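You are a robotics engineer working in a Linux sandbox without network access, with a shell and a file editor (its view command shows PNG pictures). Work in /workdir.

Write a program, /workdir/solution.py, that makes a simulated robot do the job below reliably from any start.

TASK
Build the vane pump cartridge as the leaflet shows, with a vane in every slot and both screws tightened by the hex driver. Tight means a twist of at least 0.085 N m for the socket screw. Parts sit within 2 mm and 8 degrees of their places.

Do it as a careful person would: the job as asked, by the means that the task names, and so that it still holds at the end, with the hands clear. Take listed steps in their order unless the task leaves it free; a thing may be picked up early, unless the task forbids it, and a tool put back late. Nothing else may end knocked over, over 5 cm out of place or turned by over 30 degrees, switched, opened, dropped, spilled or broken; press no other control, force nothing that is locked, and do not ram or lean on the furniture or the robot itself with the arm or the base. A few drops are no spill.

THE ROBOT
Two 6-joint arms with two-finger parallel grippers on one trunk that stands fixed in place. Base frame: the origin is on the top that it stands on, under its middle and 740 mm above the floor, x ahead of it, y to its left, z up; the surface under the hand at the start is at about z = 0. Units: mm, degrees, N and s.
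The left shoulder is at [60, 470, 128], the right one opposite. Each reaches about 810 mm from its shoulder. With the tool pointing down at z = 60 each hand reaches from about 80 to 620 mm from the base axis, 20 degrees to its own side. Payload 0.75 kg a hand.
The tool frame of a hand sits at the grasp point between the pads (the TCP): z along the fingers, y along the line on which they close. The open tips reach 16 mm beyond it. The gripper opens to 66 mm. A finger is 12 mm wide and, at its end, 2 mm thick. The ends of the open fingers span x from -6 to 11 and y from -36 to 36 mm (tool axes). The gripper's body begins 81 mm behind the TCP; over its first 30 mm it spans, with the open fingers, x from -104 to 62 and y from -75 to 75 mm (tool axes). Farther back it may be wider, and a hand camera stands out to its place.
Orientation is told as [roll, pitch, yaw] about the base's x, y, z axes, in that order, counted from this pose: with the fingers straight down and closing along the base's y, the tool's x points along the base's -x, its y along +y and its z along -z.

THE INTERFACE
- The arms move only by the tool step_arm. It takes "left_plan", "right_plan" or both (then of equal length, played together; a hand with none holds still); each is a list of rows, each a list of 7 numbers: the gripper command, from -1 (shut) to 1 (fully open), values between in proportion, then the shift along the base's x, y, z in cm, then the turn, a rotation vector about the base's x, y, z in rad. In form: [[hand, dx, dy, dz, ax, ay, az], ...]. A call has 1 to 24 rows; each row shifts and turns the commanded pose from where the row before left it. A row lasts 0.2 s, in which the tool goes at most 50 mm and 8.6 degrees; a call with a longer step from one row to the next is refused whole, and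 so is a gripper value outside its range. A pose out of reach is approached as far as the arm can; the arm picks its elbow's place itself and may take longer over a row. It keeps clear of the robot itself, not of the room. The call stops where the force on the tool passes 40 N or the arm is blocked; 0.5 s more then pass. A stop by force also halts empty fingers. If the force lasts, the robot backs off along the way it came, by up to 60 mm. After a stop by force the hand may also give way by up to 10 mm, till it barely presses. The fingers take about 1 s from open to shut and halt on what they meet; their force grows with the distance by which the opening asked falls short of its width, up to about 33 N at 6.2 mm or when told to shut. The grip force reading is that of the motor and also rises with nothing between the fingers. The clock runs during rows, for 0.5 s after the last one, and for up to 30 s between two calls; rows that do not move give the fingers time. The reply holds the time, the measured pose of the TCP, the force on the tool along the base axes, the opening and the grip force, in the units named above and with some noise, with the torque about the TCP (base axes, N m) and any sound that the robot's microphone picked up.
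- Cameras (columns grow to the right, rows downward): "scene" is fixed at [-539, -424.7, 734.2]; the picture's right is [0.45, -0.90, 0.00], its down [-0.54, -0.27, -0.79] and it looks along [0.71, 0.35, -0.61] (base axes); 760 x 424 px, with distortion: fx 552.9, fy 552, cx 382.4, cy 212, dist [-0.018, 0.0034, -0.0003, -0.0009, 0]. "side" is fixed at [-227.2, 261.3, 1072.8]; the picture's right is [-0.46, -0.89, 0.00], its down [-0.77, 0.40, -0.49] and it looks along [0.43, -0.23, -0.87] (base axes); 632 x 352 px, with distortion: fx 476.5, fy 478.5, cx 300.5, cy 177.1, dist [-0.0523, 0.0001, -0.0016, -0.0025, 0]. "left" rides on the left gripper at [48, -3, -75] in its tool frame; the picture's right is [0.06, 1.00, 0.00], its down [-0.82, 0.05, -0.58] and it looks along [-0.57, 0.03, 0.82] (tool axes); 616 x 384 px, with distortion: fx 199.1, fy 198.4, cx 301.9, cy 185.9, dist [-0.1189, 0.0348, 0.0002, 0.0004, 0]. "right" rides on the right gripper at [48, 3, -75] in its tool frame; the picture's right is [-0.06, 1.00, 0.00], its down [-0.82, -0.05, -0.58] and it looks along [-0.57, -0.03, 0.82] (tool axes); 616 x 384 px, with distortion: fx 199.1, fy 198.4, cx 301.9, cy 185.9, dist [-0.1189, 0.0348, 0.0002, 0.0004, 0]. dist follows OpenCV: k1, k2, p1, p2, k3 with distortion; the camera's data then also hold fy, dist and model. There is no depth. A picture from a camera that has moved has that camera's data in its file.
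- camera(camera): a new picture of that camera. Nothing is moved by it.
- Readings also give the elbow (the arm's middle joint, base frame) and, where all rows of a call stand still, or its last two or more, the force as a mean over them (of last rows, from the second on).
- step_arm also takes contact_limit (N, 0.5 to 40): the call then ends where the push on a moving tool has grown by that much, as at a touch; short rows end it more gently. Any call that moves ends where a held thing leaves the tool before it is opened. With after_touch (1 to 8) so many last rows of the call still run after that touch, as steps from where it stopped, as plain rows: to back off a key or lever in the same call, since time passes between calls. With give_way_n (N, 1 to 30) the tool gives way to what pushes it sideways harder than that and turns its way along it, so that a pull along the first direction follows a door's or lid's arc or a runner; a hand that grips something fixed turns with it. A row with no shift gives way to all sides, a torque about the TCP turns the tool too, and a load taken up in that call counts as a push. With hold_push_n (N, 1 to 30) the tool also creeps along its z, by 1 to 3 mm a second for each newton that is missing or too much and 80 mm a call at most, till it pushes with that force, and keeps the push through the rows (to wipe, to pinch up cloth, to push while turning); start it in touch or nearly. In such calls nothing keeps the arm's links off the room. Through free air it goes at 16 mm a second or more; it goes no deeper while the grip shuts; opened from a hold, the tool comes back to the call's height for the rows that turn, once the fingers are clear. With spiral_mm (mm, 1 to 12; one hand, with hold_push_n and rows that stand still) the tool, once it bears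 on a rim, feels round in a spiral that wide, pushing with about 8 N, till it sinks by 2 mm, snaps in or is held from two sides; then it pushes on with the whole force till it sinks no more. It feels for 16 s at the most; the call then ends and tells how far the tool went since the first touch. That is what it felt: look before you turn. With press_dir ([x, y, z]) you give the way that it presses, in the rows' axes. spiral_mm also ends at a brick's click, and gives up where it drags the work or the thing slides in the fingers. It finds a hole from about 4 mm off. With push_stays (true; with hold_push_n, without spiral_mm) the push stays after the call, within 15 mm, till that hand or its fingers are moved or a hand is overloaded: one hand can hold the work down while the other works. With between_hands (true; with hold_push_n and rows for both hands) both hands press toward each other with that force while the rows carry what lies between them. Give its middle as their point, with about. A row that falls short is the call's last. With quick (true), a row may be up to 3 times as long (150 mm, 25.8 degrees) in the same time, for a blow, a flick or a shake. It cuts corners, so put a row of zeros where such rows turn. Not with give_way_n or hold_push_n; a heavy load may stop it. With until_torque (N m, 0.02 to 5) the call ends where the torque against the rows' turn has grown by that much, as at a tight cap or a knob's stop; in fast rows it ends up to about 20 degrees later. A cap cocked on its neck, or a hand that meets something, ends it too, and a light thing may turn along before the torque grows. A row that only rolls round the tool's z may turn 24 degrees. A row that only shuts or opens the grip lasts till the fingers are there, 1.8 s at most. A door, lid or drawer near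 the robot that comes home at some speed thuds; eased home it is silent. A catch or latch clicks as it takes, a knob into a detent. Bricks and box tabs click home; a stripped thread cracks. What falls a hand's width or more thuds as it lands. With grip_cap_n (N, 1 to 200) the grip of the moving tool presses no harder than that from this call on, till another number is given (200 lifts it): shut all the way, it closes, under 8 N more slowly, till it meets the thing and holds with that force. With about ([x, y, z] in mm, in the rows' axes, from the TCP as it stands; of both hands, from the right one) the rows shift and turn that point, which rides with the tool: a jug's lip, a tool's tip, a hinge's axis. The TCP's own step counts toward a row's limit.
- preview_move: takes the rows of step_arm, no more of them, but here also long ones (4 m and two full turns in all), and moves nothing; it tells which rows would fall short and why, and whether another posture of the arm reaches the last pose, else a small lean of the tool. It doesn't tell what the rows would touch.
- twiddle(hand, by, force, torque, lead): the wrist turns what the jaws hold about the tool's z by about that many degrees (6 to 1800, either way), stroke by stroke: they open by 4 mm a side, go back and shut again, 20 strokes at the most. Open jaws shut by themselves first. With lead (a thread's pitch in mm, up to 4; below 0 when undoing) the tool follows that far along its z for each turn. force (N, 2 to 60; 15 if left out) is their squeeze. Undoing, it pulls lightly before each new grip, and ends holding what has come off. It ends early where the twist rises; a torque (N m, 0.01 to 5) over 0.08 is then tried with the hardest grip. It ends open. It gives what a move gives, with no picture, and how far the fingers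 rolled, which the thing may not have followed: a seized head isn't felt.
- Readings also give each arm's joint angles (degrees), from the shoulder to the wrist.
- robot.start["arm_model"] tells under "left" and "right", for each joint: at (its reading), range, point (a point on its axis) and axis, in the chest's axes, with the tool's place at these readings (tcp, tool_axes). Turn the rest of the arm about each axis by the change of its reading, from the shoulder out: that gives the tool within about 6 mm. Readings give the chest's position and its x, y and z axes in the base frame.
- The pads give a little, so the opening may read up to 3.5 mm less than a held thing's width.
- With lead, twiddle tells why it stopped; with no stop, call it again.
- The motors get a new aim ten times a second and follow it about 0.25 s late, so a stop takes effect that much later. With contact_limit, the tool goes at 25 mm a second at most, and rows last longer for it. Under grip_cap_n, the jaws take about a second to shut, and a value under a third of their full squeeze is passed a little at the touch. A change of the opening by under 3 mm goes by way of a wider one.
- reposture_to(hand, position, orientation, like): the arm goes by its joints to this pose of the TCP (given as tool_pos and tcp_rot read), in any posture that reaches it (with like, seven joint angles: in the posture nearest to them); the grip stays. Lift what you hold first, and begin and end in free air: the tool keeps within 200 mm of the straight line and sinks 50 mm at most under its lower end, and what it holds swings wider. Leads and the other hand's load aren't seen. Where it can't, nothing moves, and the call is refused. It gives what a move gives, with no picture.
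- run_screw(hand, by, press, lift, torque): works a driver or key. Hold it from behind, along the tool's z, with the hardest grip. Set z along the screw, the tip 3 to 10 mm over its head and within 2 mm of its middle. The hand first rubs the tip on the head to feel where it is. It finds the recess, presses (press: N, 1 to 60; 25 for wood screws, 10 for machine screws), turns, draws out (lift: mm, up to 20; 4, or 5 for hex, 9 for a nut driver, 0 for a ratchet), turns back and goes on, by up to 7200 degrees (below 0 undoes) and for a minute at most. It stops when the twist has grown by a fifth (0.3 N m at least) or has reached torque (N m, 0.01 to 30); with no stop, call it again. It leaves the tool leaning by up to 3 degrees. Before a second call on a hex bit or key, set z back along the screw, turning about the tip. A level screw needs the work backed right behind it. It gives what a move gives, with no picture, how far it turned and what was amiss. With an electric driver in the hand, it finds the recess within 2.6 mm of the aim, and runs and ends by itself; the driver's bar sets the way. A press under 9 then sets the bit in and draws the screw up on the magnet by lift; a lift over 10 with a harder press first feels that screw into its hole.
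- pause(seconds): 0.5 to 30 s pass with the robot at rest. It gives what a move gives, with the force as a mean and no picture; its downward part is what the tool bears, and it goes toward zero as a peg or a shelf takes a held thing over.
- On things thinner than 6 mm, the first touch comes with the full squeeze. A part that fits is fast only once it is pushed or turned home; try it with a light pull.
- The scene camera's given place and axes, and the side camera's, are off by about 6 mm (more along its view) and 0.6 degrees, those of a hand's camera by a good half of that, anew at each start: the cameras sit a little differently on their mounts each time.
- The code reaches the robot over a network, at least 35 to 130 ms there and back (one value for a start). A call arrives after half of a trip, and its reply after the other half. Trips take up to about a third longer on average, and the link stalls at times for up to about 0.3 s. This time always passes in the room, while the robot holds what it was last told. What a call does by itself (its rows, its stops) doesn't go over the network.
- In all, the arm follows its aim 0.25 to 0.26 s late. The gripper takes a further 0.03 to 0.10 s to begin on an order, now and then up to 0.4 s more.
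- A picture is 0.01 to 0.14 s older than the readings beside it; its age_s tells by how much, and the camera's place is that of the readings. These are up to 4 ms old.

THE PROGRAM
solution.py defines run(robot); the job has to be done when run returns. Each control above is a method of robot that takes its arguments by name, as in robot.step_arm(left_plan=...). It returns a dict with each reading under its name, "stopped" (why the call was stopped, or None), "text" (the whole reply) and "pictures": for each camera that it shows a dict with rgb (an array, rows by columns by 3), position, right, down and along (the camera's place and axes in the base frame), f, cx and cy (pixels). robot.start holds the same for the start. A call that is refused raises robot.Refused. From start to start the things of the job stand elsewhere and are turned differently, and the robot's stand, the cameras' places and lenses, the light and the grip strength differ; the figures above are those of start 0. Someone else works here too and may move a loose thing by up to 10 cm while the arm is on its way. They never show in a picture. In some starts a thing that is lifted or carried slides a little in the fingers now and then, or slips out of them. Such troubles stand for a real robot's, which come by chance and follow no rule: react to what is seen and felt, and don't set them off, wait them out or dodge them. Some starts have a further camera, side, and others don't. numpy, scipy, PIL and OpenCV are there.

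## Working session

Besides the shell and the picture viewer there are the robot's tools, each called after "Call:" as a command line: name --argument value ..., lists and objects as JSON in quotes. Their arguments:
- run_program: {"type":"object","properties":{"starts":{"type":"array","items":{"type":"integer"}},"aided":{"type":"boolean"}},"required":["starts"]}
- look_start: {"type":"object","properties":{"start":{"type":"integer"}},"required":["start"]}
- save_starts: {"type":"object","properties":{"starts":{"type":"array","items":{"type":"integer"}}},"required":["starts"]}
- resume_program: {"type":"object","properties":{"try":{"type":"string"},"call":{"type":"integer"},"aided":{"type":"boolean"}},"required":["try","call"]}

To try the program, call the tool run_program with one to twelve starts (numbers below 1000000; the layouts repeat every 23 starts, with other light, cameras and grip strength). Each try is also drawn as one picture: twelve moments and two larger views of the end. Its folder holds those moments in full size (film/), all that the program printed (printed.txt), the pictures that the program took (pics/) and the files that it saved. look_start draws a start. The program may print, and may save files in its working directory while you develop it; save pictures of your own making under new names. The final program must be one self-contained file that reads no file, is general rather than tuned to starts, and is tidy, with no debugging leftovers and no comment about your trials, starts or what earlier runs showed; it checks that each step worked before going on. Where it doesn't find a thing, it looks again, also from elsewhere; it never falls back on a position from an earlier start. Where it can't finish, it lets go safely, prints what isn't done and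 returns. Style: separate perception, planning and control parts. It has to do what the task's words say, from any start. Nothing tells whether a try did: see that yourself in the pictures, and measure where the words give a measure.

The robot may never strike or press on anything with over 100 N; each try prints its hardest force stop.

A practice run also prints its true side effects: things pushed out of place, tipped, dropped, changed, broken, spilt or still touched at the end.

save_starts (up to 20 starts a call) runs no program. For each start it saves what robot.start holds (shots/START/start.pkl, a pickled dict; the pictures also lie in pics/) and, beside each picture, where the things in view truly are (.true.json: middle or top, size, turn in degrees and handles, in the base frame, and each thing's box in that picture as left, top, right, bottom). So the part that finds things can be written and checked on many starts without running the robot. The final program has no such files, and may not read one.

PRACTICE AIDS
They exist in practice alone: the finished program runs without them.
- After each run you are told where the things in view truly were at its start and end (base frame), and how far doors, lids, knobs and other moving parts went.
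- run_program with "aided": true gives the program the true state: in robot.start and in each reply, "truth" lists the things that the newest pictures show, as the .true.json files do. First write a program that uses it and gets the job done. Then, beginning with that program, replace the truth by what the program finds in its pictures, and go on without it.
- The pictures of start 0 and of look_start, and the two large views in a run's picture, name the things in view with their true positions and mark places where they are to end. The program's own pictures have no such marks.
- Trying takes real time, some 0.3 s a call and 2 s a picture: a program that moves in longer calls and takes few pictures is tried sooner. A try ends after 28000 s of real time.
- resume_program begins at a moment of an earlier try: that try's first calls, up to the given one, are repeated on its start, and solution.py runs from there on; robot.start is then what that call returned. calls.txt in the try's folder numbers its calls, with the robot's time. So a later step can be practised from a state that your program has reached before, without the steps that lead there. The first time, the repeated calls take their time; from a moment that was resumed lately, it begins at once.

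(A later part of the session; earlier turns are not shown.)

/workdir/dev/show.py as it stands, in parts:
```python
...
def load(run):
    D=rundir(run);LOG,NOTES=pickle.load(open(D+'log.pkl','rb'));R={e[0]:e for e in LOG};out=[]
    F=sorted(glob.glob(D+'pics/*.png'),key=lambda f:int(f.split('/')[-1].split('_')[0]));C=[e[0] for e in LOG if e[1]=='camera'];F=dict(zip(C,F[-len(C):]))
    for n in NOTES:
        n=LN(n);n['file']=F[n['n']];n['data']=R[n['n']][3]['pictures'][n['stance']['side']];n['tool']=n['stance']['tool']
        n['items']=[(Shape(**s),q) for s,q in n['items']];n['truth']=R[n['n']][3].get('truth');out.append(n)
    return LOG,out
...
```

Call:
run_program --starts '[159,162]' --aided true

```text
start 159: the program ran to its end; ended at 1418 s after 939 calls; force stops 0; side effects: none; picture: runs/070_start159/film.png
truly, at the start (base frame, mm): port plate middle [130.0, -80.0, 16.0], turned -82.0 degrees; cam ring middle [118.0, 64.0, 10.0], turned -78.0 degrees; slotted rotor middle [69.0, 167.0, 10.0], turned -122.0 degrees; top plate middle [288.0, 297.0, 12.0], turned -21.0 degrees; vane middle [-1.0, -208.0, 14.0], turned 25.0 degrees; vane middle [14.0, -239.0, 14.0], turned 25.0 degrees; vane middle [29.0, -270.0, 14.0], turned 25.0 degrees; vane middle [43.0, -300.0, 14.0], turned 25.0 degrees; vane middle [58.0, -331.0, 14.0], turned 25.0 degrees; vane middle [37.0, -190.0, 14.0], turned 25.0 degrees; vane middle [52.0, -221.0, 14.0], turned 25.0 degrees; vane middle [67.0, -252.0, 14.0], turned 25.0 degrees; vane middle [81.0, -282.0, 14.0], turned 25.0 degrees; vane middle [96.0, -313.0, 14.0], turned 25.0 degrees; locating pin middle [220.0, -194.0, 24.0], turned -67.0 degrees; locating pin middle [235.0, -229.0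, 24.0], turned -67.0 degrees
truly, at the end (base frame, mm): port plate middle [145.0, -59.0, 16.0], turned -135.0 degrees; cam ring middle [145.0, -59.0, 24.0], turned 45.0 degrees; slotted rotor middle [145.0, -59.0, 24.0], turned -63.0 degrees; top plate middle [145.0, -59.0, 46.0], turned -136.0 degrees; locating pin middle [145.0, -93.0, 24.0], turned 127.0 degrees; locating pin middle [145.0, -25.0, 24.0], turned -92.0 degrees; socket screw middle [177.0, -68.0, 29.0], turned -173.0 degrees; socket screw middle [112.0, -51.0, 29.0], turned 106.0 degrees; hex driver middle [284.0, -353.0, 71.0], turned -67.0 degrees; screw block middle [251.0, -274.0, 17.0], turned -67.0 degrees; vane block middle [52.0, -258.0, 5.0], turned -69.0 degrees; lid middle [550.0, -500.0, 153.0], turned -85.0 degrees; leaflet middle [454.0, -50.0, 133.0], turned -83.0 degrees; penetrating oil can middle [550.0, -500.0, 81.0], turned -85.0 degrees
done 939 1417.4
real 1654 cpu 107

start 162: the program ran to its end; ended at 1445 s after 976 calls; force stops 0; side effects: none; picture: runs/070_start162/film.png
truly, at the start (base frame, mm): port plate middle [176.0, 24.0, 16.0], turned -167.0 degrees; cam ring middle [224.0, -116.0, 10.0], turned 35.0 degrees; slotted rotor middle [250.0, -302.0, 10.0], turned -20.0 degrees; top plate middle [-3.0, -184.0, 12.0], turned 131.0 degrees; vane middle [162.0, 167.0, 14.0], turned 150.0 degrees; vane middle [179.0, 197.0, 14.0], turned 150.0 degrees; vane middle [196.0, 226.0, 14.0], turned 150.0 degrees; vane middle [213.0, 256.0, 14.0], turned 150.0 degrees; vane middle [230.0, 285.0, 14.0], turned 150.0 degrees; vane middle [126.0, 188.0, 14.0], turned 150.0 degrees; vane middle [143.0, 218.0, 14.0], turned 150.0 degrees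; vane middle [160.0, 247.0, 14.0], turned 150.0 degrees; vane middle [177.0, 277.0, 14.0], turned 150.0 degrees; vane middle [193.0, 306.0, 14.0], turned 150.0 degrees; locating pin middle [28.0, 150.0, 24.0], turned 93.0 degrees; locating pin middle [26.0, 188.0, 24.0], turned 93.0 degrees
truly, at the end (base frame, mm): port plate middle [177.0, 23.0, 16.0], turned -167.0 degrees; cam ring middle [176.0, 22.0, 24.0], turned 13.0 degrees; slotted rotor middle [177.0, 23.0, 24.0], turned -22.0 degrees; top plate middle [176.0, 22.0, 46.0], turned -167.0 degrees; locating pin middle [159.0, -7.0, 24.0], turned 32.0 degrees; socket screw middle [200.0, -2.0, 29.0], turned 77.0 degrees; socket screw middle [153.0, 47.0, 29.0], turned 90.0 degrees; hex driver middle [21.0, 321.0, 71.0], turned 96.0 degrees; vane block middle [177.0, 239.0, 5.0], turned 60.0 degrees; screw block middle [24.0, 236.0, 17.0], turned 93.0 degrees
done 976 1444.9
real 1722 cpu 106
```

```bash
cd /workdir && cp dev/final_069.py solution.py; for s in 159 162; do echo == $s; grep -nE -i "stop|SETBACK|DROPPED|LOST|MISSED|hex driver|TIGHTEN" runs/070_start$s/printed.txt | cut -c1-220 | head -40; done
```

```text
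== 159
== 162
```

```bash
cd /workdir && cmp solution.py dev/final_069.py && echo restored; for s in 159 162; do echo == $s; grep -E "!!|SETBACK|DROPPED|LOST|MISSED|hex driver|TIGHTEN|SLIDE" runs/070_start$s/said.txt | cut -c1-200 | head -30; grep STROKE runs/070_start$s/said.txt | awk '{print}' | cut -c1-230 | tail -22; done
python3 - <<'E'
import pickle,numpy as np
exec(open('/workdir/dev/off.py').read().split("if __name__")[0]) if 0 else None
import sys,io
class U(pickle.Unpickler):
    def find_class(s,m,n):
        try: return super().find_class(m,n)
        except Exception: return type(n,(),{})
for s in (159,162):
    LOG,_=U(open(f'/workdir/runs/070_start{s}/log.pkl','rb')).load()
    R=[]
    for n,name,k,q in LOG:
        for side in ('left','right'):
            if side+'_contact_force' in q: R.append((round(float(np.linalg.norm(q[side+'_contact_force'])),1),n,side,q[side+'_tool_pos'],q[side+'_joint angles'][3]))
    R.sort(reverse=True)
    print(s);[print('  ',r) for r in R[:6]]
E
```

```text
restored
== 159
 175  SLIDE vane block [35.   60.62  0.    0.    0.    0.  ]
 397  SLIDE vane block [-29.6  -50.15   0.     0.     0.    -3.89]
 526  TAKE hex driver right 0 4
 543  TIGHTEN 0 210 165 free 0.45
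 773  TIGHTEN 1 15 315 free 0.27
 918  INSERT hex driver 5
 555   STROKE 165.0 [-2.1 -0.9 97.8] dz [ 0.  -0.2 -0.3] lag [[0.0, -0.13, -0.13, -0.13], [0.0, -0.01, -0.03, 0.03]] [(16, -135)]
 572   STROKE 330.0 [ 0.3  0.3 98.1] dz [ 0.  -2.5 -3.1] lag [[0.0, -0.17, -0.17, -0.27], [0.0, 0.01, 0.06, 0.06]] [(16, -135)]
 586   STROKE 495.0 [-1.  -0.6 97.3] dz [ 0.  -2.1 -2.6] lag [[0.0, 0.16, 0.26, -0.04], [0.0, 0.07, 0.03, 0.04]] [(16, -135)]
 601   STROKE 660.0 [-0.2 -0.3 97.4] dz [ 0.  -0.6 -0.7] lag [[0.0, -0.06, -0.36, -0.06], [0.0, 0.08, -0.01, 0.0]] [(16, -135)]
 613   STROKE 825.0 [-0.2 -0.3 97.3] dz [ 0.  -0.5 -3.1] lag [[0.0, -0.14, -0.24, -0.14], [0.0, -0.02, -0.01, 0.03]] [(16, -135)]
 626   STROKE 990.0 [-0.2 -0.3 97. ] dz [ 0.  -0.3 -0.6] lag [[0.0, -0.14, 0.16, 0.06], [0.0, 0.01, 0.04, 0.07]] [(16, -135)]
 641   STROKE 1155.0 [-0.9 -0.3 96.9] dz [ 0.  -0.1 -2.5] lag [[0.0, 0.06, -0.14, 0.16], [0.0, 0.04, 0.01, 0.03]] [(16, -135)]
 654   STROKE 1320.0 [-0.1 -0.4 97. ] dz [ 0.  -0.4 -2.8] lag [[0.0, -0.0, -0.2, -0.4], [0.0, 0.03, 0.02, 0.02]] [(16, -135)]
 669   STROKE 1485.0 [-0.8 -0.4 96.5] dz [ 0.  -0.1 -0.4] lag [[0.0, 0.1, 0.1, -0.0], [0.0, 0.03, 0.06, 0.03]] [(16, -135)]
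 683   STROKE 1650.0 [ 0.1 -0.2 96.5] dz [ 0.   0.  -2.3] lag [[0.0, 0.04, -0.16, -0.26], [0.0, 0.03, 0.02, 0.04]] [(16, -135)]
 705   STROKE 1815.0 [-1.6 -0.7 96.3] dz [ 0.  -0.4 -0.6] lag [[0.27, 0.17, 0.27, 0.07], [-0.02, -0.01, 0.01, -0.02]] [(16, -135)]
 731   STROKE 1980.0 [ 0.  -0.2 96.4] dz [ 0.  -2.2 -2.7] lag [[0.06, -0.24, -0.14, -0.04], [0.06, 0.02, 0.03, 0.04]] [(16, -135)]
 745   STROKE 2008.0 [-0.6 -0.7 96.2] dz [ 0.   0.  -0.1] lag [[0.0, 0.48, 1.18], [0.0, 0.07, 0.23]] [(16, -135)]
 761   STROKE 2042.0 [-0.7 -0.3 95.9] dz [ 0.  -2.3 -2.4] lag [[0.0, -0.21, 0.89, 1.49], [0.0, 0.0, 0.13, 0.3]] [(16, -135)]
 785   STROKE 315.0 [-0.7 -0.1 96. ] dz [ 0.  -2.6 -3. ] lag [[0.29, 0.29, 0.39, 0.19], [0.0, -0.01, 0.02, 0.05]] [(16, -135)]
 802   STROKE 630.0 [ 0.1 -0.  95.7] dz [ 0.  -2.6 -3. ] lag [[0.16, 0.36, -0.14, 0.06], [0.04, 0.0, -0.02, 0.03]] [(16, -135)]
 818   STROKE 945.0 [ 0.3  0.2 95.4] dz [ 0.  -2.7 -3.1] lag [[0.19, -0.11, -0.11, 0.19], [0.04, 0.02, 0.05, 0.04]] [(16, -135)]
 838   STROKE 1260.0 [ 0.2  0.1 95.3] dz [ 0.  -0.4 -1. ] lag [[-0.01, -0.01, 0.09, 0.09], [0.02, 0.05, 0.05, 0.07]] [(16, -135)]
 853   STROKE 1575.0 [-0.4 -0.5 95. ] dz [ 0.  -2.6 -2.9] lag [[0.02, 0.32, 0.42, -0.08], [-0.01, 0.04, 0.04, 0.0]] [(16, -135)]
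 881   STROKE 1890.0 [ 1.1  0.5 95. ] dz [ 0.  -0.7 -1.2] lag [[0.09, -0.11, 0.39, 0.19], [0.05, 0.07, 0.04, 0.09]] [(16, -135)]
 896   STROKE 1918.0 [ 0.4 -0.2 94.7] dz [ 0.  -0.1 -0.1] lag [[0.0, 0.45, 1.15], [0.0, 0.03, 0.14]] [(16, -135)]
 914   STROKE 1960.0 [-1.1  0.3 94.4] dz [ 0.  -2.2 -2.3] lag [[0.0, 0.19, 0.49, 1.79], [0.0, 0.05, 0.01, 0.2]] [(16, -135)]
== 162
 513  TAKE hex driver left 0 21
 532  TIGHTEN 0 210 285 free 0.29
 737  TIGHTEN 1 240 315 free 0.20
 758   SETBACK regrip
 758  INSERT hex driver 34
 780  TAKE hex driver left 10 18
 799  TIGHTEN 1 240 315 free 0.30
 954  INSERT hex driver 33
 551   STROKE 285.0 [ 0.4  0.6 96.9] dz [ 0.  -2.7 -4.1] lag [[0.41, 0.41, 0.21, 0.11], [0.04, 0.04, 0.03, 0.06]] [(16, -166)]
 567   STROKE 570.0 [-2.7  0.2 95.9] dz [ 0.  -3.3 -4.6] lag [[-0.08, -0.08, -0.08, -0.28], [0.06, -0.01, 0.06, 0.03]] [(16, -166)]
 590   STROKE 855.0 [-2.5 -1.1 95. ] dz [ 0.  -0.8 -5.5] lag [[0.34, 0.14, 0.34, -0.06], [0.02, 0.03, 0.06, 0.05]] [(16, -166)]
 604   STROKE 1140.0 [-2.8 -1.3 93. ] dz [ 0.  -0.7 -7.1] lag [[0.43, 0.43, 0.03, 0.23], [0.05, 0.04, 0.04, 0.04]] [(16, -166)]
 626   STROKE 1425.0 [ 3.7 -1.1 93.1] dz [ 0.  -0.1 -0.6] lag [[-0.1, 0.3, 0.0, -0.1], [0.02, 0.04, 0.05, 0.05]] [(16, -166)]
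 642   STROKE 1710.0 [ 0.9  0.2 91.6] dz [ 0.  -2.2 -5.3] lag [[-0.24, -0.14, -0.04, -0.34], [-0.03, 0.05, -0.01, -0.01]] [(16, -166)]
 675   STROKE 1995.0 [-1.5 -0.7 91.1] dz [ 0.  -0.7 -4.9] lag [[0.08, 0.08, 0.08, -0.02], [0.03, 0.07, 0.01, 0.0]] [(16, -166)]
 710   STROKE 2225.0 [-2.  -0.7 90. ] dz [ 0.  -0.6 -3.7] lag [[0.25, 0.45, 1.05, 1.35], [0.04, 0.05, 0.15, 0.28]] [(16, -166)]
 726   STROKE 2281.0 [ 1.5 -0.9 89.1] dz [ 0.  -0.9 -3.7] lag [[0.19, -0.11, 0.29, 1.29], [0.0, -0.03, 0.04, 0.3]] [(16, -166)]
 751   STROKE 315.0 [-0.6 -0.1 88.1] dz [ 0.  -3.  -4.7] lag [[0.08, 0.08, 0.08, 0.08], [0.05, 0.01, 0.04, 0.07]] [(16, -167)]
 810   STROKE 630.0 [-0.2 -1.  98.6] dz [ 0.  -0.8 -1.8] lag [[0.21, 0.31, 0.41, 0.21], [0.06, 0.0, 0.07, 0.05]] [(16, -166)]
 828   STROKE 945.0 [-0.  -1.  97.8] dz [ 0.  -3.1 -4.1] lag [[-0.02, -0.02, 0.18, -0.02], [0.06, 0.07, 0.05, 0.04]] [(16, -166)]
 846   STROKE 1260.0 [-0.5 -1.1 96.3] dz [ 0.  -1.  -2.3] lag [[0.03, 0.03, -0.07, 0.03], [0.04, 0.0, 0.05, 0.12]] [(16, -166)]
 861   STROKE 1575.0 [-1.7 -1.  94.9] dz [ 0.  -3.2 -4.2] lag [[-0.09, -0.09, -0.09, 0.11], [0.06, 0.02, 0.02, 0.04]] [(16, -166)]
 886   STROKE 1890.0 [-0.7 -1.4 93.8] dz [ 0.  -1.3 -1.8] lag [[0.13, 0.03, 0.13, 0.03], [0.07, 0.07, 0.07, 0.05]] [(16, -166)]
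 920   STROKE 2205.0 [ 0.  -0.7 91.7] dz [ 0.  -0.2 -0.2] lag [[-0.3, 0.0, -0.3, 0.1], [-0.02, 0.05, -0.02, 0.12]] [(16, -167)]
 936   STROKE 2267.0 [-2.6  0.8 92.2] dz [ 0.  -0.4 -2.6] lag [[0.09, 0.29, 1.09, 1.49], [0.02, 0.09, 0.19, 0.33]] [(16, -167)]
 950   STROKE 2281.0 [-4.   3.  91.6] dz [0.  0.  0.2] lag [[0.0, 1.82], [0.0, 0.34]] [(16, -167)]
159
   (23.0, 448, 'left', [151.1, -60.2, 107.2], 49.5)
   (21.5, 469, 'left', [149.2, -69.3, 108.7], 49.9)
   (20.8, 47, 'right', [158.9, -63.9, 29.3], 98.0)
   (19.8, 30, 'right', [151.7, -12.1, 218.9], 49.2)
   (18.4, 48, 'right', [155.4, -60.5, 29.6], 98.2)
   (18.1, 20, 'left', [154.9, 13.1, 220.1], 49.1)
162
   (24.9, 533, 'left', [219.0, -13.0, 185.2], 49.9)
   (23.9, 558, 'left', [220.5, -14.2, 164.9], 53.0)
   (23.6, 535, 'left', [220.5, -14.0, 171.1], 51.4)
   (23.5, 610, 'left', [217.4, -16.8, 157.7], 53.1)
   (21.9, 632, 'left', [222.7, -11.6, 159.7], 53.8)
   (21.8, 680, 'left', [216.8, -16.3, 150.8], 54.8)
```

Call:
run_program --starts '[164,165,166,167,169,170,171,172,173,174,175]'

```text
start 164: the program ran to its end; ended at 1356 s after 914 calls; force stops 0; side effects: none; picture: runs/071_start164/film.png
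truly, at the start (base frame, mm): port plate middle [153.0, 18.0, 16.0], turned -175.0 degrees; cam ring middle [210.0, -319.0, 10.0], turned -101.0 degrees; slotted rotor middle [126.0, -149.0, 10.0], turned 80.0 degrees; top plate middle [64.0, -310.0, 12.0], turned 56.0 degrees; vane middle [211.0, 203.0, 14.0], turned -168.0 degrees; vane middle [204.0, 236.0, 14.0], turned -168.0 degrees; vane middle [197.0, 269.0, 14.0], turned -168.0 degrees; vane middle [190.0, 303.0, 14.0], turned -168.0 degrees; vane middle [183.0, 336.0, 14.0], turned -168.0 degrees; locating pin middle [-22.0, 132.0, 24.0], turned 66.0 degrees; locating pin middle [-7.0, 166.0, 24.0], turned 66.0 degrees; socket screw middle [9.0, 201.0, 25.0], turned 66.0 degrees; socket screw middle [25.0, 236.0, 25.0], turned 66.0 degrees; vane block middle [176.0, 265.0, 5.0], turned 102.0 degrees; hex driver middle [48.0, 287.0, 71.0], turned 66.0 degrees; screw block middle [13.0, 209.0, 17.0], turned 66.0 degrees
truly, at the end (base frame, mm): port plate middle [154.0, 19.0, 16.0], turned -176.0 degrees; cam ring middle [154.0, 19.0, 24.0], turned -176.0 degrees; slotted rotor middle [154.0, 19.0, 24.0], turned 78.0 degrees; top plate middle [154.0, 19.0, 46.0], turned 4.0 degrees; socket screw middle [173.0, -10.0, 29.0], turned -84.0 degrees; hex driver middle [49.0, 289.0, 71.0], turned 66.0 degrees; vane block middle [189.0, 249.0, 5.0], turned 101.0 degrees; screw block middle [14.0, 211.0, 17.0], turned 66.0 degrees
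The cartridge is built, both screws are tight and the driver is back in its holder.

start 165: the program ran to its end; ended at 1781 s after 1201 calls; force stops 0; side effects: none; picture: runs/071_start165/film.png
truly, at the start (base frame, mm): port plate middle [116.0, 28.0, 16.0], turned -19.0 degrees; cam ring middle [270.0, 189.0, 10.0], turned -176.0 degrees; slotted rotor middle [120.0, 275.0, 10.0], turned -79.0 degrees; top plate middle [-5.0, 235.0, 12.0], turned -87.0 degrees; locating pin middle [187.0, -86.0, 24.0], turned -83.0 degrees; locating pin middle [192.0, -123.0, 24.0], turned -83.0 degrees; socket screw middle [196.0, -161.0, 25.0], turned -83.0 degrees; socket screw middle [201.0, -199.0, 25.0], turned -83.0 degrees; lid middle [550.0, -450.0, 153.0], turned -85.0 degrees; hex driver middle [208.0, -254.0, 71.0], turned -83.0 degrees; penetrating oil can middle [550.0, -450.0, 81.0], turned -85.0 degrees; leaflet middle [445.0, 155.0, 133.0], turned -88.0 degrees; screw block middle [198.0, -170.0, 17.0], turned -83.0 degrees; vane block middle [50.0, -214.0, 5.0], turned -67.0 degrees
truly, at the end (base frame, mm): port plate middle [142.0, 23.0, 16.0], turned 49.0 degrees; cam ring middle [142.0, 24.0, 24.0], turned -132.0 degrees; slotted rotor middle [142.0, 23.0, 24.0], turned -96.0 degrees; top plate middle [142.0, 24.0, 46.0], turned -131.0 degrees; locating pin middle [140.0, 57.0, 24.0], turned -33.0 degrees; locating pin middle [144.0, -11.0, 24.0], turned 110.0 degrees; socket screw middle [109.0, 30.0, 29.0], turned -71.0 degrees; socket screw middle [175.0, 17.0, 29.0], turned -10.0 degrees; hex driver middle [208.0, -255.0, 71.0], turned -84.0 degrees; lid middle [550.0, -450.0, 153.0], turned -85.0 degrees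; penetrating oil can middle [550.0, -450.0, 81.0], turned -85.0 degrees; screw block middle [198.0, -170.0, 17.0], turned -84.0 degrees; vane block middle [60.0, -208.0, 5.0], turned -66.0 degrees; leaflet middle [445.0, 155.0, 133.0], turned -88.0 degrees
The cartridge is built, both screws are tight and the driver is back in its holder.

start 166: the program ran to its end; ended at 1542 s after 1031 calls; force stops 0; side effects: none; picture: runs/071_start166/film.png
truly, at the start (base frame, mm): port plate middle [210.0, -118.0, 16.0], turned -84.0 degrees; cam ring middle [12.0, 118.0, 10.0], turned -31.0 degrees; slotted rotor middle [202.0, -2.0, 10.0], turned -125.0 degrees; top plate middle [207.0, 102.0, 12.0], turned 72.0 degrees; vane middle [39.0, -153.0, 14.0], turned 4.0 degrees; vane middle [42.0, -187.0, 14.0], turned 4.0 degrees; vane middle [44.0, -221.0, 14.0], turned 4.0 degrees; vane middle [47.0, -254.0, 14.0], turned 4.0 degrees; vane middle [49.0, -288.0, 14.0], turned 4.0 degrees; vane middle [81.0, -150.0, 14.0], turned 4.0 degrees; vane middle [84.0, -184.0, 14.0], turned 4.0 degrees; vane middle [86.0, -217.0, 14.0], turned 4.0 degrees; vane middle [89.0, -251.0, 14.0], turned 4.0 degrees; vane middle [91.0, -285.0, 14.0], turned 4.0 degrees; locating pin middle [260.0, -227.0, 24.0], turned -109.0 degrees; locating pin middle [248.0, -262.0, 24.0], turned -109.0 degrees
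truly, at the end (base frame, mm): port plate middle [141.0, -64.0, 16.0], turned -130.0 degrees; cam ring middle [141.0, -63.0, 24.0], turned 49.0 degrees; slotted rotor middle [141.0, -64.0, 24.0], turned -61.0 degrees; top plate middle [141.0, -63.0, 46.0], turned -131.0 degrees; locating pin middle [138.0, -30.0, 24.0], turned -87.0 degrees; locating pin middle [143.0, -98.0, 24.0], turned 111.0 degrees; socket screw middle [107.0, -58.0, 29.0], turned -160.0 degrees; socket screw middle [174.0, -70.0, 29.0], turned -13.0 degrees; hex driver middle [203.0, -387.0, 71.0], turned -110.0 degrees; screw block middle [231.0, -307.0, 17.0], turned -109.0 degrees; vane block middle [76.0, -219.0, 5.0], turned -84.0 degrees; leaflet middle [444.0, -127.0, 133.0], turned -96.0 degrees; lid middle [550.0, -550.0, 153.0], turned -85.0 degrees; penetrating oil can middle [550.0, -550.0, 81.0], turned -85.0 degrees
The cartridge is built, both screws are tight and the driver is back in its holder.

start 167: the program ran to its end; ended at 1756 s after 1172 calls; force stops 0; side effects: none; picture: runs/071_start167/film.png
truly, at the start (base frame, mm): port plate middle [215.0, -20.0, 16.0], turned -52.0 degrees; cam ring middle [35.0, 131.0, 10.0], turned 38.0 degrees; slotted rotor middle [179.0, 178.0, 10.0], turned -90.0 degrees; top plate middle [153.0, 327.0, 12.0], turned -25.0 degrees; vane middle [55.0, -150.0, 14.0], turned 11.0 degrees; vane middle [61.0, -184.0, 14.0], turned 11.0 degrees; vane middle [68.0, -217.0, 14.0], turned 11.0 degrees; vane middle [74.0, -250.0, 14.0], turned 11.0 degrees; vane middle [81.0, -284.0, 14.0], turned 11.0 degrees; vane middle [96.0, -142.0, 14.0], turned 11.0 degrees; vane middle [102.0, -175.0, 14.0], turned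 11.0 degrees; vane middle [109.0, -209.0, 14.0], turned 11.0 degrees; vane middle [116.0, -242.0, 14.0], turned 11.0 degrees; vane middle [122.0, -275.0, 14.0], turned 11.0 degrees; locating pin middle [188.0, -174.0, 24.0], turned -64.0 degrees; locating pin middle [205.0, -208.0, 24.0], turned -64.0 degrees
truly, at the end (base frame, mm): port plate middle [216.0, -16.0, 16.0], turned -139.0 degrees; cam ring middle [216.0, -16.0, 24.0], turned 40.0 degrees; slotted rotor middle [215.0, -16.0, 24.0], turned -141.0 degrees; top plate middle [216.0, -15.0, 46.0], turned 41.0 degrees; locating pin middle [218.0, 18.0, 24.0], turned -60.0 degrees; locating pin middle [213.0, -49.0, 24.0], turned 44.0 degrees; socket screw middle [183.0, -5.0, 29.0], turned -7.0 degrees; socket screw middle [248.0, -27.0, 29.0], turned -38.0 degrees; hex driver middle [261.0, -331.0, 71.0], turned -64.0 degrees; screw block middle [224.0, -253.0, 17.0], turned -65.0 degrees; vane block middle [91.0, -208.0, 5.0], turned -79.0 degrees; lid middle [550.0, -450.0, 153.0], turned -85.0 degrees; penetrating oil can middle [550.0, -450.0, 81.0], turned -85.0 degrees
The cartridge is built, both screws are tight and the driver is back in its holder.

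start 169: the program ran to its end; ended at 1635 s after 1114 calls; force stops 0; side effects: none; picture: runs/071_start169/film.png
truly, at the start (base frame, mm): port plate middle [177.0, -11.0, 16.0], turned -153.0 degrees; cam ring middle [85.0, 239.0, 10.0], turned 137.0 degrees; slotted rotor middle [18.0, 103.0, 10.0], turned -123.0 degrees; top plate middle [323.0, 213.0, 12.0], turned -174.0 degrees; vane middle [45.0, -112.0, 14.0], turned -2.0 degrees; vane middle [44.0, -146.0, 14.0], turned -2.0 degrees; vane middle [43.0, -180.0, 14.0], turned -2.0 degrees; vane middle [42.0, -214.0, 14.0], turned -2.0 degrees; vane middle [41.0, -248.0, 14.0], turned -2.0 degrees; vane middle [87.0, -113.0, 14.0], turned -2.0 degrees; vane middle [86.0, -147.0, 14.0], turned -2.0 degrees; vane middle [85.0, -181.0, 14.0], turned -2.0 degrees; vane middle [84.0, -215.0, 14.0], turned -2.0 degrees; vane middle [83.0, -249.0, 14.0], turned -2.0 degrees; locating pin middle [217.0, -207.0, 24.0], turned -106.0 degrees; locating pin middle [207.0, -244.0, 24.0], turned -106.0 degrees
truly, at the end (base frame, mm): port plate middle [176.0, -12.0, 16.0], turned -154.0 degrees; cam ring middle [176.0, -12.0, 24.0], turned -153.0 degrees; slotted rotor middle [176.0, -12.0, 24.0], turned -121.0 degrees; top plate middle [175.0, -11.0, 46.0], turned -153.0 degrees; vane middle [194.0, -5.0, 24.0], turned 23.0 degrees; vane middle [174.0, 6.0, 24.0], turned 95.0 degrees; vane middle [178.0, -31.0, 24.0], turned -85.0 degrees; vane middle [188.0, -26.0, 24.0], turned -49.0 degrees; vane middle [195.0, -16.0, 24.0], turned -13.0 degrees; vane middle [186.0, 4.0, 24.0], turned 60.0 degrees; vane middle [164.0, 2.0, 24.0], turned -49.0 degrees; vane middle [158.0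, -8.0, 24.0], turned 168.0 degrees; locating pin middle [186.0, 20.0, 24.0], turned -115.0 degrees; locating pin middle [165.0, -44.0, 24.0], turned 47.0 degrees; socket screw middle [147.0, 7.0, 29.0], turned -35.0 degrees; socket screw middle [204.0, -31.0, 29.0], turned -68.0 degrees
The cartridge is built, both screws are tight and the driver is back in its holder.

start 170: the program ran to its end; ended at 1721 s after 1160 calls; force stops 0; side effects: none; picture: runs/071_start170/film.png
truly, at the start (base frame, mm): port plate middle [188.0, 38.0, 16.0], turned -110.0 degrees; cam ring middle [67.0, 154.0, 10.0], turned 100.0 degrees; slotted rotor middle [53.0, 299.0, 10.0], turned 133.0 degrees; top plate middle [251.0, 213.0, 12.0], turned -175.0 degrees; vane middle [64.0, -78.0, 14.0], turned 3.0 degrees; vane middle [66.0, -112.0, 14.0], turned 3.0 degrees; vane middle [67.0, -146.0, 14.0], turned 3.0 degrees; vane middle [69.0, -180.0, 14.0], turned 3.0 degrees; vane middle [71.0, -214.0, 14.0], turned 3.0 degrees; vane middle [106.0, -76.0, 14.0], turned 3.0 degrees; vane middle [108.0, -110.0, 14.0], turned 3.0 degrees; vane middle [109.0, -144.0, 14.0], turned 3.0 degrees; vane middle [111.0, -178.0, 14.0], turned 3.0 degrees; vane middle [113.0, -212.0, 14.0], turned 3.0 degrees; locating pin middle [229.0, -73.0, 24.0], turned -79.0 degrees; locating pin middle [237.0, -111.0, 24.0], turned -79.0 degrees
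truly, at the end (base frame, mm): port plate middle [214.0, 14.0, 16.0], turned -137.0 degrees; cam ring middle [215.0, 13.0, 24.0], turned 44.0 degrees; slotted rotor middle [214.0, 14.0, 24.0], turned 114.0 degrees; top plate middle [215.0, 13.0, 46.0], turned -136.0 degrees; vane middle [228.0, 26.0, 24.0], turned 42.0 degrees; vane middle [218.0, 32.0, 24.0], turned 78.0 degrees; vane middle [207.0, 30.0, 24.0], turned -67.0 degrees; vane middle [198.0, 23.0, 24.0], turned 150.0 degrees; vane middle [196.0, 12.0, 24.0], turned 6.0 degrees; vane middle [201.0, 1.0, 24.0], turned 42.0 degrees; vane middle [211.0, -5.0, 24.0], turned -102.0 degrees; vane middle [222.0, -3.0, 24.0], turned -66.0 degrees; vane middle [230.0, 5.0, 24.0], turned -29.0 degrees; vane middle [232.0, 15.0, 24.0], turned 6.0 degrees; locating pin middle [215.0, 47.0, 24.0], turned -55.0 degrees; locating pin middle [214.0, -21.0, 24.0], turned 111.0 degrees
The cartridge is built, both screws are tight and the driver is back in its holder.

start 171: the program ran to its end; ended at 1672 s after 1124 calls; force stops 0; side effects: none; picture: runs/071_start171/film.png
truly, at the start (base frame, mm): port plate middle [115.0, 34.0, 16.0], turned 6.0 degrees; cam ring middle [108.0, 177.0, 10.0], turned -120.0 degrees; slotted rotor middle [54.0, 319.0, 10.0], turned -17.0 degrees; top plate middle [248.0, 144.0, 12.0], turned 164.0 degrees; vane middle [52.0, -127.0, 14.0], turned 24.0 degrees; vane middle [66.0, -158.0, 14.0], turned 24.0 degrees; vane middle [80.0, -189.0, 14.0], turned 24.0 degrees; vane middle [93.0, -220.0, 14.0], turned 24.0 degrees; vane middle [107.0, -251.0, 14.0], turned 24.0 degrees; vane middle [90.0, -110.0, 14.0], turned 24.0 degrees; vane middle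 [104.0, -141.0, 14.0], turned 24.0 degrees; vane middle [118.0, -172.0, 14.0], turned 24.0 degrees; vane middle [132.0, -203.0, 14.0], turned 24.0 degrees; vane middle [146.0, -234.0, 14.0], turned 24.0 degrees; locating pin middle [226.0, -68.0, 24.0], turned -86.0 degrees; locating pin middle [229.0, -105.0, 24.0], turned -86.0 degrees
truly, at the end (base frame, mm): port plate middle [139.0, 21.0, 16.0], turned 49.0 degrees; cam ring middle [139.0, 21.0, 24.0], turned 49.0 degrees; slotted rotor middle [138.0, 21.0, 24.0], turned -25.0 degrees; top plate middle [139.0, 21.0, 46.0], turned -131.0 degrees; locating pin middle [136.0, 55.0, 24.0], turned -54.0 degrees; locating pin middle [141.0, -13.0, 24.0], turned 109.0 degrees; socket screw middle [105.0, 27.0, 29.0], turned -115.0 degrees; socket screw middle [172.0, 14.0, 29.0], turned -11.0 degrees; hex driver middle [236.0, -239.0, 71.0], turned -86.0 degrees; lid middle [550.0, -500.0, 153.0], turned -85.0 degrees; penetrating oil can middle [550.0, -500.0, 81.0], turned -85.0 degrees; screw block middle [231.0, -154.0, 17.0], turned -87.0 degrees; vane block middle [99.0, -193.0, 5.0], turned -66.0 degrees
The cartridge is built, both screws are tight and the driver is back in its holder.

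start 172: the program ran to its end; ended at 1534 s after 1023 calls; force stops 0; side effects: none; picture: runs/071_start172/film.png
truly, at the start (base frame, mm): port plate middle [231.0, -75.0, 16.0], turned 120.0 degrees; cam ring middle [49.0, -142.0, 10.0], turned -86.0 degrees; slotted rotor middle [310.0, -232.0, 10.0], turned -106.0 degrees; top plate middle [132.0, -279.0, 12.0], turned -62.0 degrees; vane middle [282.0, 142.0, 14.0], turned -167.0 degrees; vane middle [274.0, 175.0, 14.0], turned -167.0 degrees; vane middle [267.0, 209.0, 14.0], turned -167.0 degrees; vane middle [259.0, 242.0, 14.0], turned -167.0 degrees; vane middle [252.0, 275.0, 14.0], turned -167.0 degrees; vane middle [241.0, 133.0, 14.0], turned -167.0 degrees; vane middle [234.0, 166.0, 14.0], turned -167.0 degrees; vane middle [226.0, 199.0, 14.0], turned -167.0 degrees; vane middle [218.0, 232.0, 14.0], turned -167.0 degrees; vane middle [211.0, 265.0, 14.0], turned -167.0 degrees; locating pin middle [100.0, 87.0, 24.0], turned 124.0 degrees; locating pin middle [78.0, 119.0, 24.0], turned 124.0 degrees
truly, at the end (base frame, mm): port plate middle [206.0, -3.0, 16.0], turned 77.0 degrees; cam ring middle [206.0, -3.0, 24.0], turned -104.0 degrees; slotted rotor middle [206.0, -3.0, 24.0], turned -101.0 degrees; top plate middle [206.0, -3.0, 46.0], turned -103.0 degrees; vane middle [210.0, 14.0, 24.0], turned -101.0 degrees; vane middle [198.0, 13.0, 24.0], turned -65.0 degrees; vane middle [192.0, -16.0, 24.0], turned -136.0 degrees; vane middle [187.0, -6.0, 24.0], turned -171.0 degrees; vane middle [190.0, 6.0, 24.0], turned 151.0 degrees; vane middle [202.0, -21.0, 24.0], turned -101.0 degrees; vane middle [213.0, -20.0, 24.0], turned -65.0 degrees;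 vane middle [222.0, -12.0, 24.0], turned 150.0 degrees; vane middle [224.0, -1.0, 24.0], turned -173.0 degrees; vane middle [219.0, 9.0, 24.0], turned -138.0 degrees; locating pin middle [188.0, 26.0, 24.0], turned -43.0 degrees; locating pin middle [224.0, -32.0, 24.0], turned 85.0 degrees
The cartridge is built, both screws are tight and the driver is back in its holder.

start 173: the program ran to its end; ended at 1508 s after 993 calls; force stops 0; side effects: none; picture: runs/071_start173/film.png
truly, at the start (base frame, mm): port plate middle [15.0, 136.0, 16.0], turned 75.0 degrees; cam ring middle [215.0, -227.0, 10.0], turned -101.0 degrees; slotted rotor middle [151.0, 66.0, 10.0], turned 110.0 degrees; top plate middle [144.0, -39.0, 12.0], turned -10.0 degrees; vane middle [279.0, 137.0, 14.0], turned 171.0 degrees; vane middle [284.0, 171.0, 14.0], turned 171.0 degrees; vane middle [290.0, 204.0, 14.0], turned 171.0 degrees; vane middle [295.0, 238.0, 14.0], turned 171.0 degrees; vane middle [300.0, 271.0, 14.0], turned 171.0 degrees; vane middle [238.0, 144.0, 14.0], turned 171.0 degrees; vane middle [243.0, 177.0, 14.0], turned 171.0 degrees; vane middle [248.0, 211.0, 14.0], turned 171.0 degrees; vane middle [253.0, 244.0, 14.0], turned 171.0 degrees; vane middle [259.0, 278.0, 14.0], turned 171.0 degrees; locating pin middle [143.0, 148.0, 24.0], turned 92.0 degrees; locating pin middle [142.0, 186.0, 24.0], turned 92.0 degrees
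truly, at the end (base frame, mm): port plate middle [233.0, 23.0, 16.0], turned 84.0 degrees; cam ring middle [233.0, 22.0, 24.0], turned -96.0 degrees; slotted rotor middle [233.0, 23.0, 24.0], turned 121.0 degrees; top plate middle [234.0, 22.0, 46.0], turned -96.0 degrees; socket screw middle [202.0, 9.0, 29.0], turned -22.0 degrees; socket screw middle [264.0, 37.0, 29.0], turned 10.0 degrees; hex driver middle [140.0, 322.0, 71.0], turned 93.0 degrees; screw block middle [142.0, 236.0, 17.0], turned 91.0 degrees; vane block middle [262.0, 210.0, 5.0], turned 82.0 degrees
The cartridge is built, both screws are tight and the driver is back in its holder.

start 174: the program ran to its end; ended at 1716 s after 1124 calls; force stops 0; side effects: none; picture: runs/071_start174/film.png
truly, at the start (base frame, mm): port plate middle [174.0, -95.0, 16.0], turned -46.0 degrees; cam ring middle [105.0, 97.0, 10.0], turned -90.0 degrees; slotted rotor middle [259.0, 214.0, 10.0], turned -108.0 degrees; top plate middle [265.0, 103.0, 12.0], turned -2.0 degrees; vane middle [25.0, -125.0, 14.0], turned -5.0 degrees; vane middle [22.0, -159.0, 14.0], turned -5.0 degrees; vane middle [19.0, -193.0, 14.0], turned -5.0 degrees; vane middle [16.0, -227.0, 14.0], turned -5.0 degrees; vane middle [13.0, -261.0, 14.0], turned -5.0 degrees; vane middle [67.0, -129.0, 14.0], turned -5.0 degrees; vane middle [64.0, -163.0, 14.0], turned -5.0 degrees; vane middle [61.0, -197.0, 14.0], turned -5.0 degrees; vane middle [57.0, -231.0, 14.0], turned -5.0 degrees; vane middle [54.0, -265.0, 14.0], turned -5.0 degrees; locating pin middle [149.0, -251.0, 24.0], turned -70.0 degrees; locating pin middle [162.0, -287.0, 24.0], turned -70.0 degrees
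truly, at the end (base frame, mm): port plate middle [171.0, -60.0, 16.0], turned -134.0 degrees; cam ring middle [171.0, -59.0, 24.0], turned -134.0 degrees; slotted rotor middle [170.0, -59.0, 24.0], turned -100.0 degrees; top plate middle [171.0, -59.0, 46.0], turned 46.0 degrees; locating pin middle [170.0, -25.0, 24.0], turned -56.0 degrees; locating pin middle [171.0, -94.0, 24.0], turned 105.0 degrees; socket screw middle [138.0, -51.0, 29.0], turned -20.0 degrees; socket screw middle [203.0, -68.0, 29.0], turned -171.0 degrees; hex driver middle [208.0, -411.0, 71.0], turned -70.0 degrees; screw block middle [178.0, -332.0, 17.0], turned -69.0 degrees; vane block middle [39.0, -206.0, 5.0], turned -95.0 degrees; penetrating oil can middle [550.0, -550.0, 81.0], turned -85.0 degrees
The cartridge is built, both screws are tight and the driver is back in its holder.

start 175: the program ran to its end; ended at 1820 s after 1257 calls; force stops 0; side effects: none; picture: runs/071_start175/film.png
truly, at the start (base frame, mm): port plate middle [161.0, 99.0, 16.0], turned 1.0 degrees; cam ring middle [104.0, 216.0, 10.0], turned 9.0 degrees; slotted rotor middle [-19.0, 158.0, 10.0], turned 110.0 degrees; top plate middle [287.0, 322.0, 12.0], turned -118.0 degrees; vane middle [84.0, -166.0, 14.0], turned -27.0 degrees; vane middle [69.0, -196.0, 14.0], turned -27.0 degrees; vane middle [54.0, -227.0, 14.0], turned -27.0 degrees; vane middle [39.0, -257.0, 14.0], turned -27.0 degrees; vane middle [24.0, -288.0, 14.0], turned -27.0 degrees; vane middle [122.0, -185.0, 14.0], turned -27.0 degrees; vane middle [107.0, -215.0, 14.0], turned -27.0 degrees; vane middle [91.0, -246.0, 14.0], turned -27.0 degrees; vane middle [76.0, -276.0, 14.0], turned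 -27.0 degrees; vane middle [61.0, -306.0, 14.0], turned -27.0 degrees; locating pin middle [207.0, 0.0, 24.0], turned -64.0 degrees; locating pin middle [223.0, -34.0, 24.0], turned -64.0 degrees
truly, at the end (base frame, mm): port plate middle [121.0, 21.0, 16.0], turned 52.0 degrees; cam ring middle [122.0, 21.0, 24.0], turned 52.0 degrees; slotted rotor middle [121.0, 21.0, 24.0], turned 87.0 degrees; top plate middle [121.0, 21.0, 46.0], turned -128.0 degrees; locating pin middle [117.0, 55.0, 24.0], turned -50.0 degrees; locating pin middle [126.0, -13.0, 24.0], turned 116.0 degrees; socket screw middle [88.0, 25.0, 29.0], turned -120.0 degrees; socket screw middle [155.0, 16.0, 29.0], turned -12.0 degrees; lid middle [550.0, -450.0, 153.0], turned -85.0 degrees; hex driver middle [280.0, -153.0, 71.0], turned -64.0 degrees; penetrating oil can middle [550.0, -450.0, 81.0], turned -85.0 degrees; vane block middle [69.0, -208.0, 5.0], turned -118.0 degrees; screw block middle [244.0, -77.0, 17.0], turned -64.0 degrees
The cartridge is built, both screws are tight and the driver is back in its holder.
```

```bash
cd /workdir && python3 dev/u1.py 071 164:154,19,-176 165:142,23,49 166:141,-64,-130 167:216,-16,-139 169:176,-12,-154 170:214,14,-137 171:139,21,49 172:206,-3,77 173:233,23,84 174:171,-60,-134 175:121,21,52; cp v/a.png v/sheet071.png
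cat > dev/u4.py <<'E'
import glob,json,cv2,numpy as np
ims=[]
for run,S in (('069',[153,154,155,156,157,158,159,160,161,162,163,168]),('071',[164,165,166,167,169,170,171,172,173,174,175])):
  for s in S:
    D=f'/workdir/runs/{run}_start{s}/'
    cams=[int(l.split()[0]) for l in open(D+'calls.txt') if l.split()[-1]=='camera'];F=sorted(glob.glob(D+'pics/*.png'),key=lambda f:int(f.split('/')[-1].split('_')[0]))[-len(cams):]
    seq=''
    for n,f in list(zip(cams,F))[-110:]:
        im=cv2.imread(f);h=cv2.cvtColor(im[150:230,280:325],cv2.COLOR_BGR2HSV)
        o=((h[...,0]<16)&(h[...,1]>120)).mean()
        seq+='D' if o>.7 else '.'
    print(s,seq)
    if s in (169,170,172):
        im=np.ascontiguousarray(cv2.imread(F[-1]));cv2.putText(im,f'{s} {cams[-1]}',(3,14),0,.5,(0,0,255),1);ims.append(im)
cv2.imwrite('/workdir/v/drivers071.png',np.hstack(ims))
E
python3 dev/u4.py; cmp solution.py dev/final_069.py && cmp solution.py runs/071_start175/solution.py && echo same
```

```text
164 ['shut', 'open'] []
165 ['shut', 'open'] [(548, 14)]
166 ['shut', 'open'] []
167 ['shut', 'open'] []
169 ['shut', 'open'] [(422, 11)]
170 ['shut', 'open'] []
171 ['shut', 'open'] []
172 ['shut', 'open'] []
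173 ['shut', 'open'] []
174 ['shut', 'open'] []
175 ['shut', 'open'] []
153 .........................................................................DDDDDDDDDDDDDDDDDDDDDDDDDDDDDDDDDDDD.
154 .......................................................................DDDDDDDDDDDDDDDDDDDDDDDDDDDDDDDDDDDDDD.
155 ...................................................................DDDDDDDDDDDDDDDDDDDDDDDDDDDDDDDDD.DDDDDDDD.
156 .......................................................................DDDDDDDDDDDDDDDDDDDDDDDDDDDDDDDDDDDDDD.
157 ..................................................................DDDDDDDDDDDD...DDDDDDDDDDDDDDDDDDDDDDDDDDDD.
158 .............................................................................DDDDDDDDDDDDDDDDDDDDDDDDDDDDDDDD.
159 .........................................................................DDDDDDDDDDDDDDDDDDDDDDDDDDDDDDDDDDDD.
160 ........................................................................DDDDDDDDDDDDDDDDDDDDDDDDDDDDDDDDDDDDD.
161 ......................................................................DDDDDDDDDDDDDDDDDDDDDDDDDDDDDDDDDDDDDDD.
162 .........................................................................DDDDDDDDDDDDDDDDDDDDDDDDDDD..DDDDDDD.
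163 ....................................................................DDDDDDDDDDDDDDDDDDDDDDDDDDDDDDD.DDDDDDDDD.
168 ...............................................................................DDDDDDDDDDDDDDDDDDDDDDDDDDDDDD.
164 ................................................................................DDDDDDDDDDDDDDDDDDDDDDDDDDDDD.
165 .......................................................................DDDDDDDDDDDDDDDDDDDDDDDDDDDDDDDDDDDDDD.
166 ..........................................................................DDDDDDDDDDDDDDDDDDDDDDDDDDDDDDDDDDD.
167 ....................................................................DDDDDDDDDDDDDDDDDDDDDDDDDD.DDDDDDDDDDDDDD.
169 .............................................................DDDDDDDD.DDDDDDDDDDDDDDDDDDDDDDDDDDDDDDDDDDDDDDD.
170 ..........................................................................DDDDDDDDDDDDDDDDDDDDDDDDDDDDDDDDDDD.
171 ............................................................DDDDDDDDDDDDDD.DDDDDDDDDDDDDDDDDDDDDDDDDDDDDDDDDD.
172 .........................................................................DDDDDDDDDDDDDDDDDDDDDDDDDDDDDDDDDDD..
173 ......................................................................DDDDDDDDDDDDDDDDDDDDDDDDDDDDDDDD.DDDDDD.
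174 ...........................................................................DDDDDDDDDDDDDDDDDDDDDDDDDDDDDDDDDD.
175 ..............................................................DDDDDDDDDDDDDDDDDDDDDDDDDDDDDDDDDDDDDD.DDDDDDDD.
same
```

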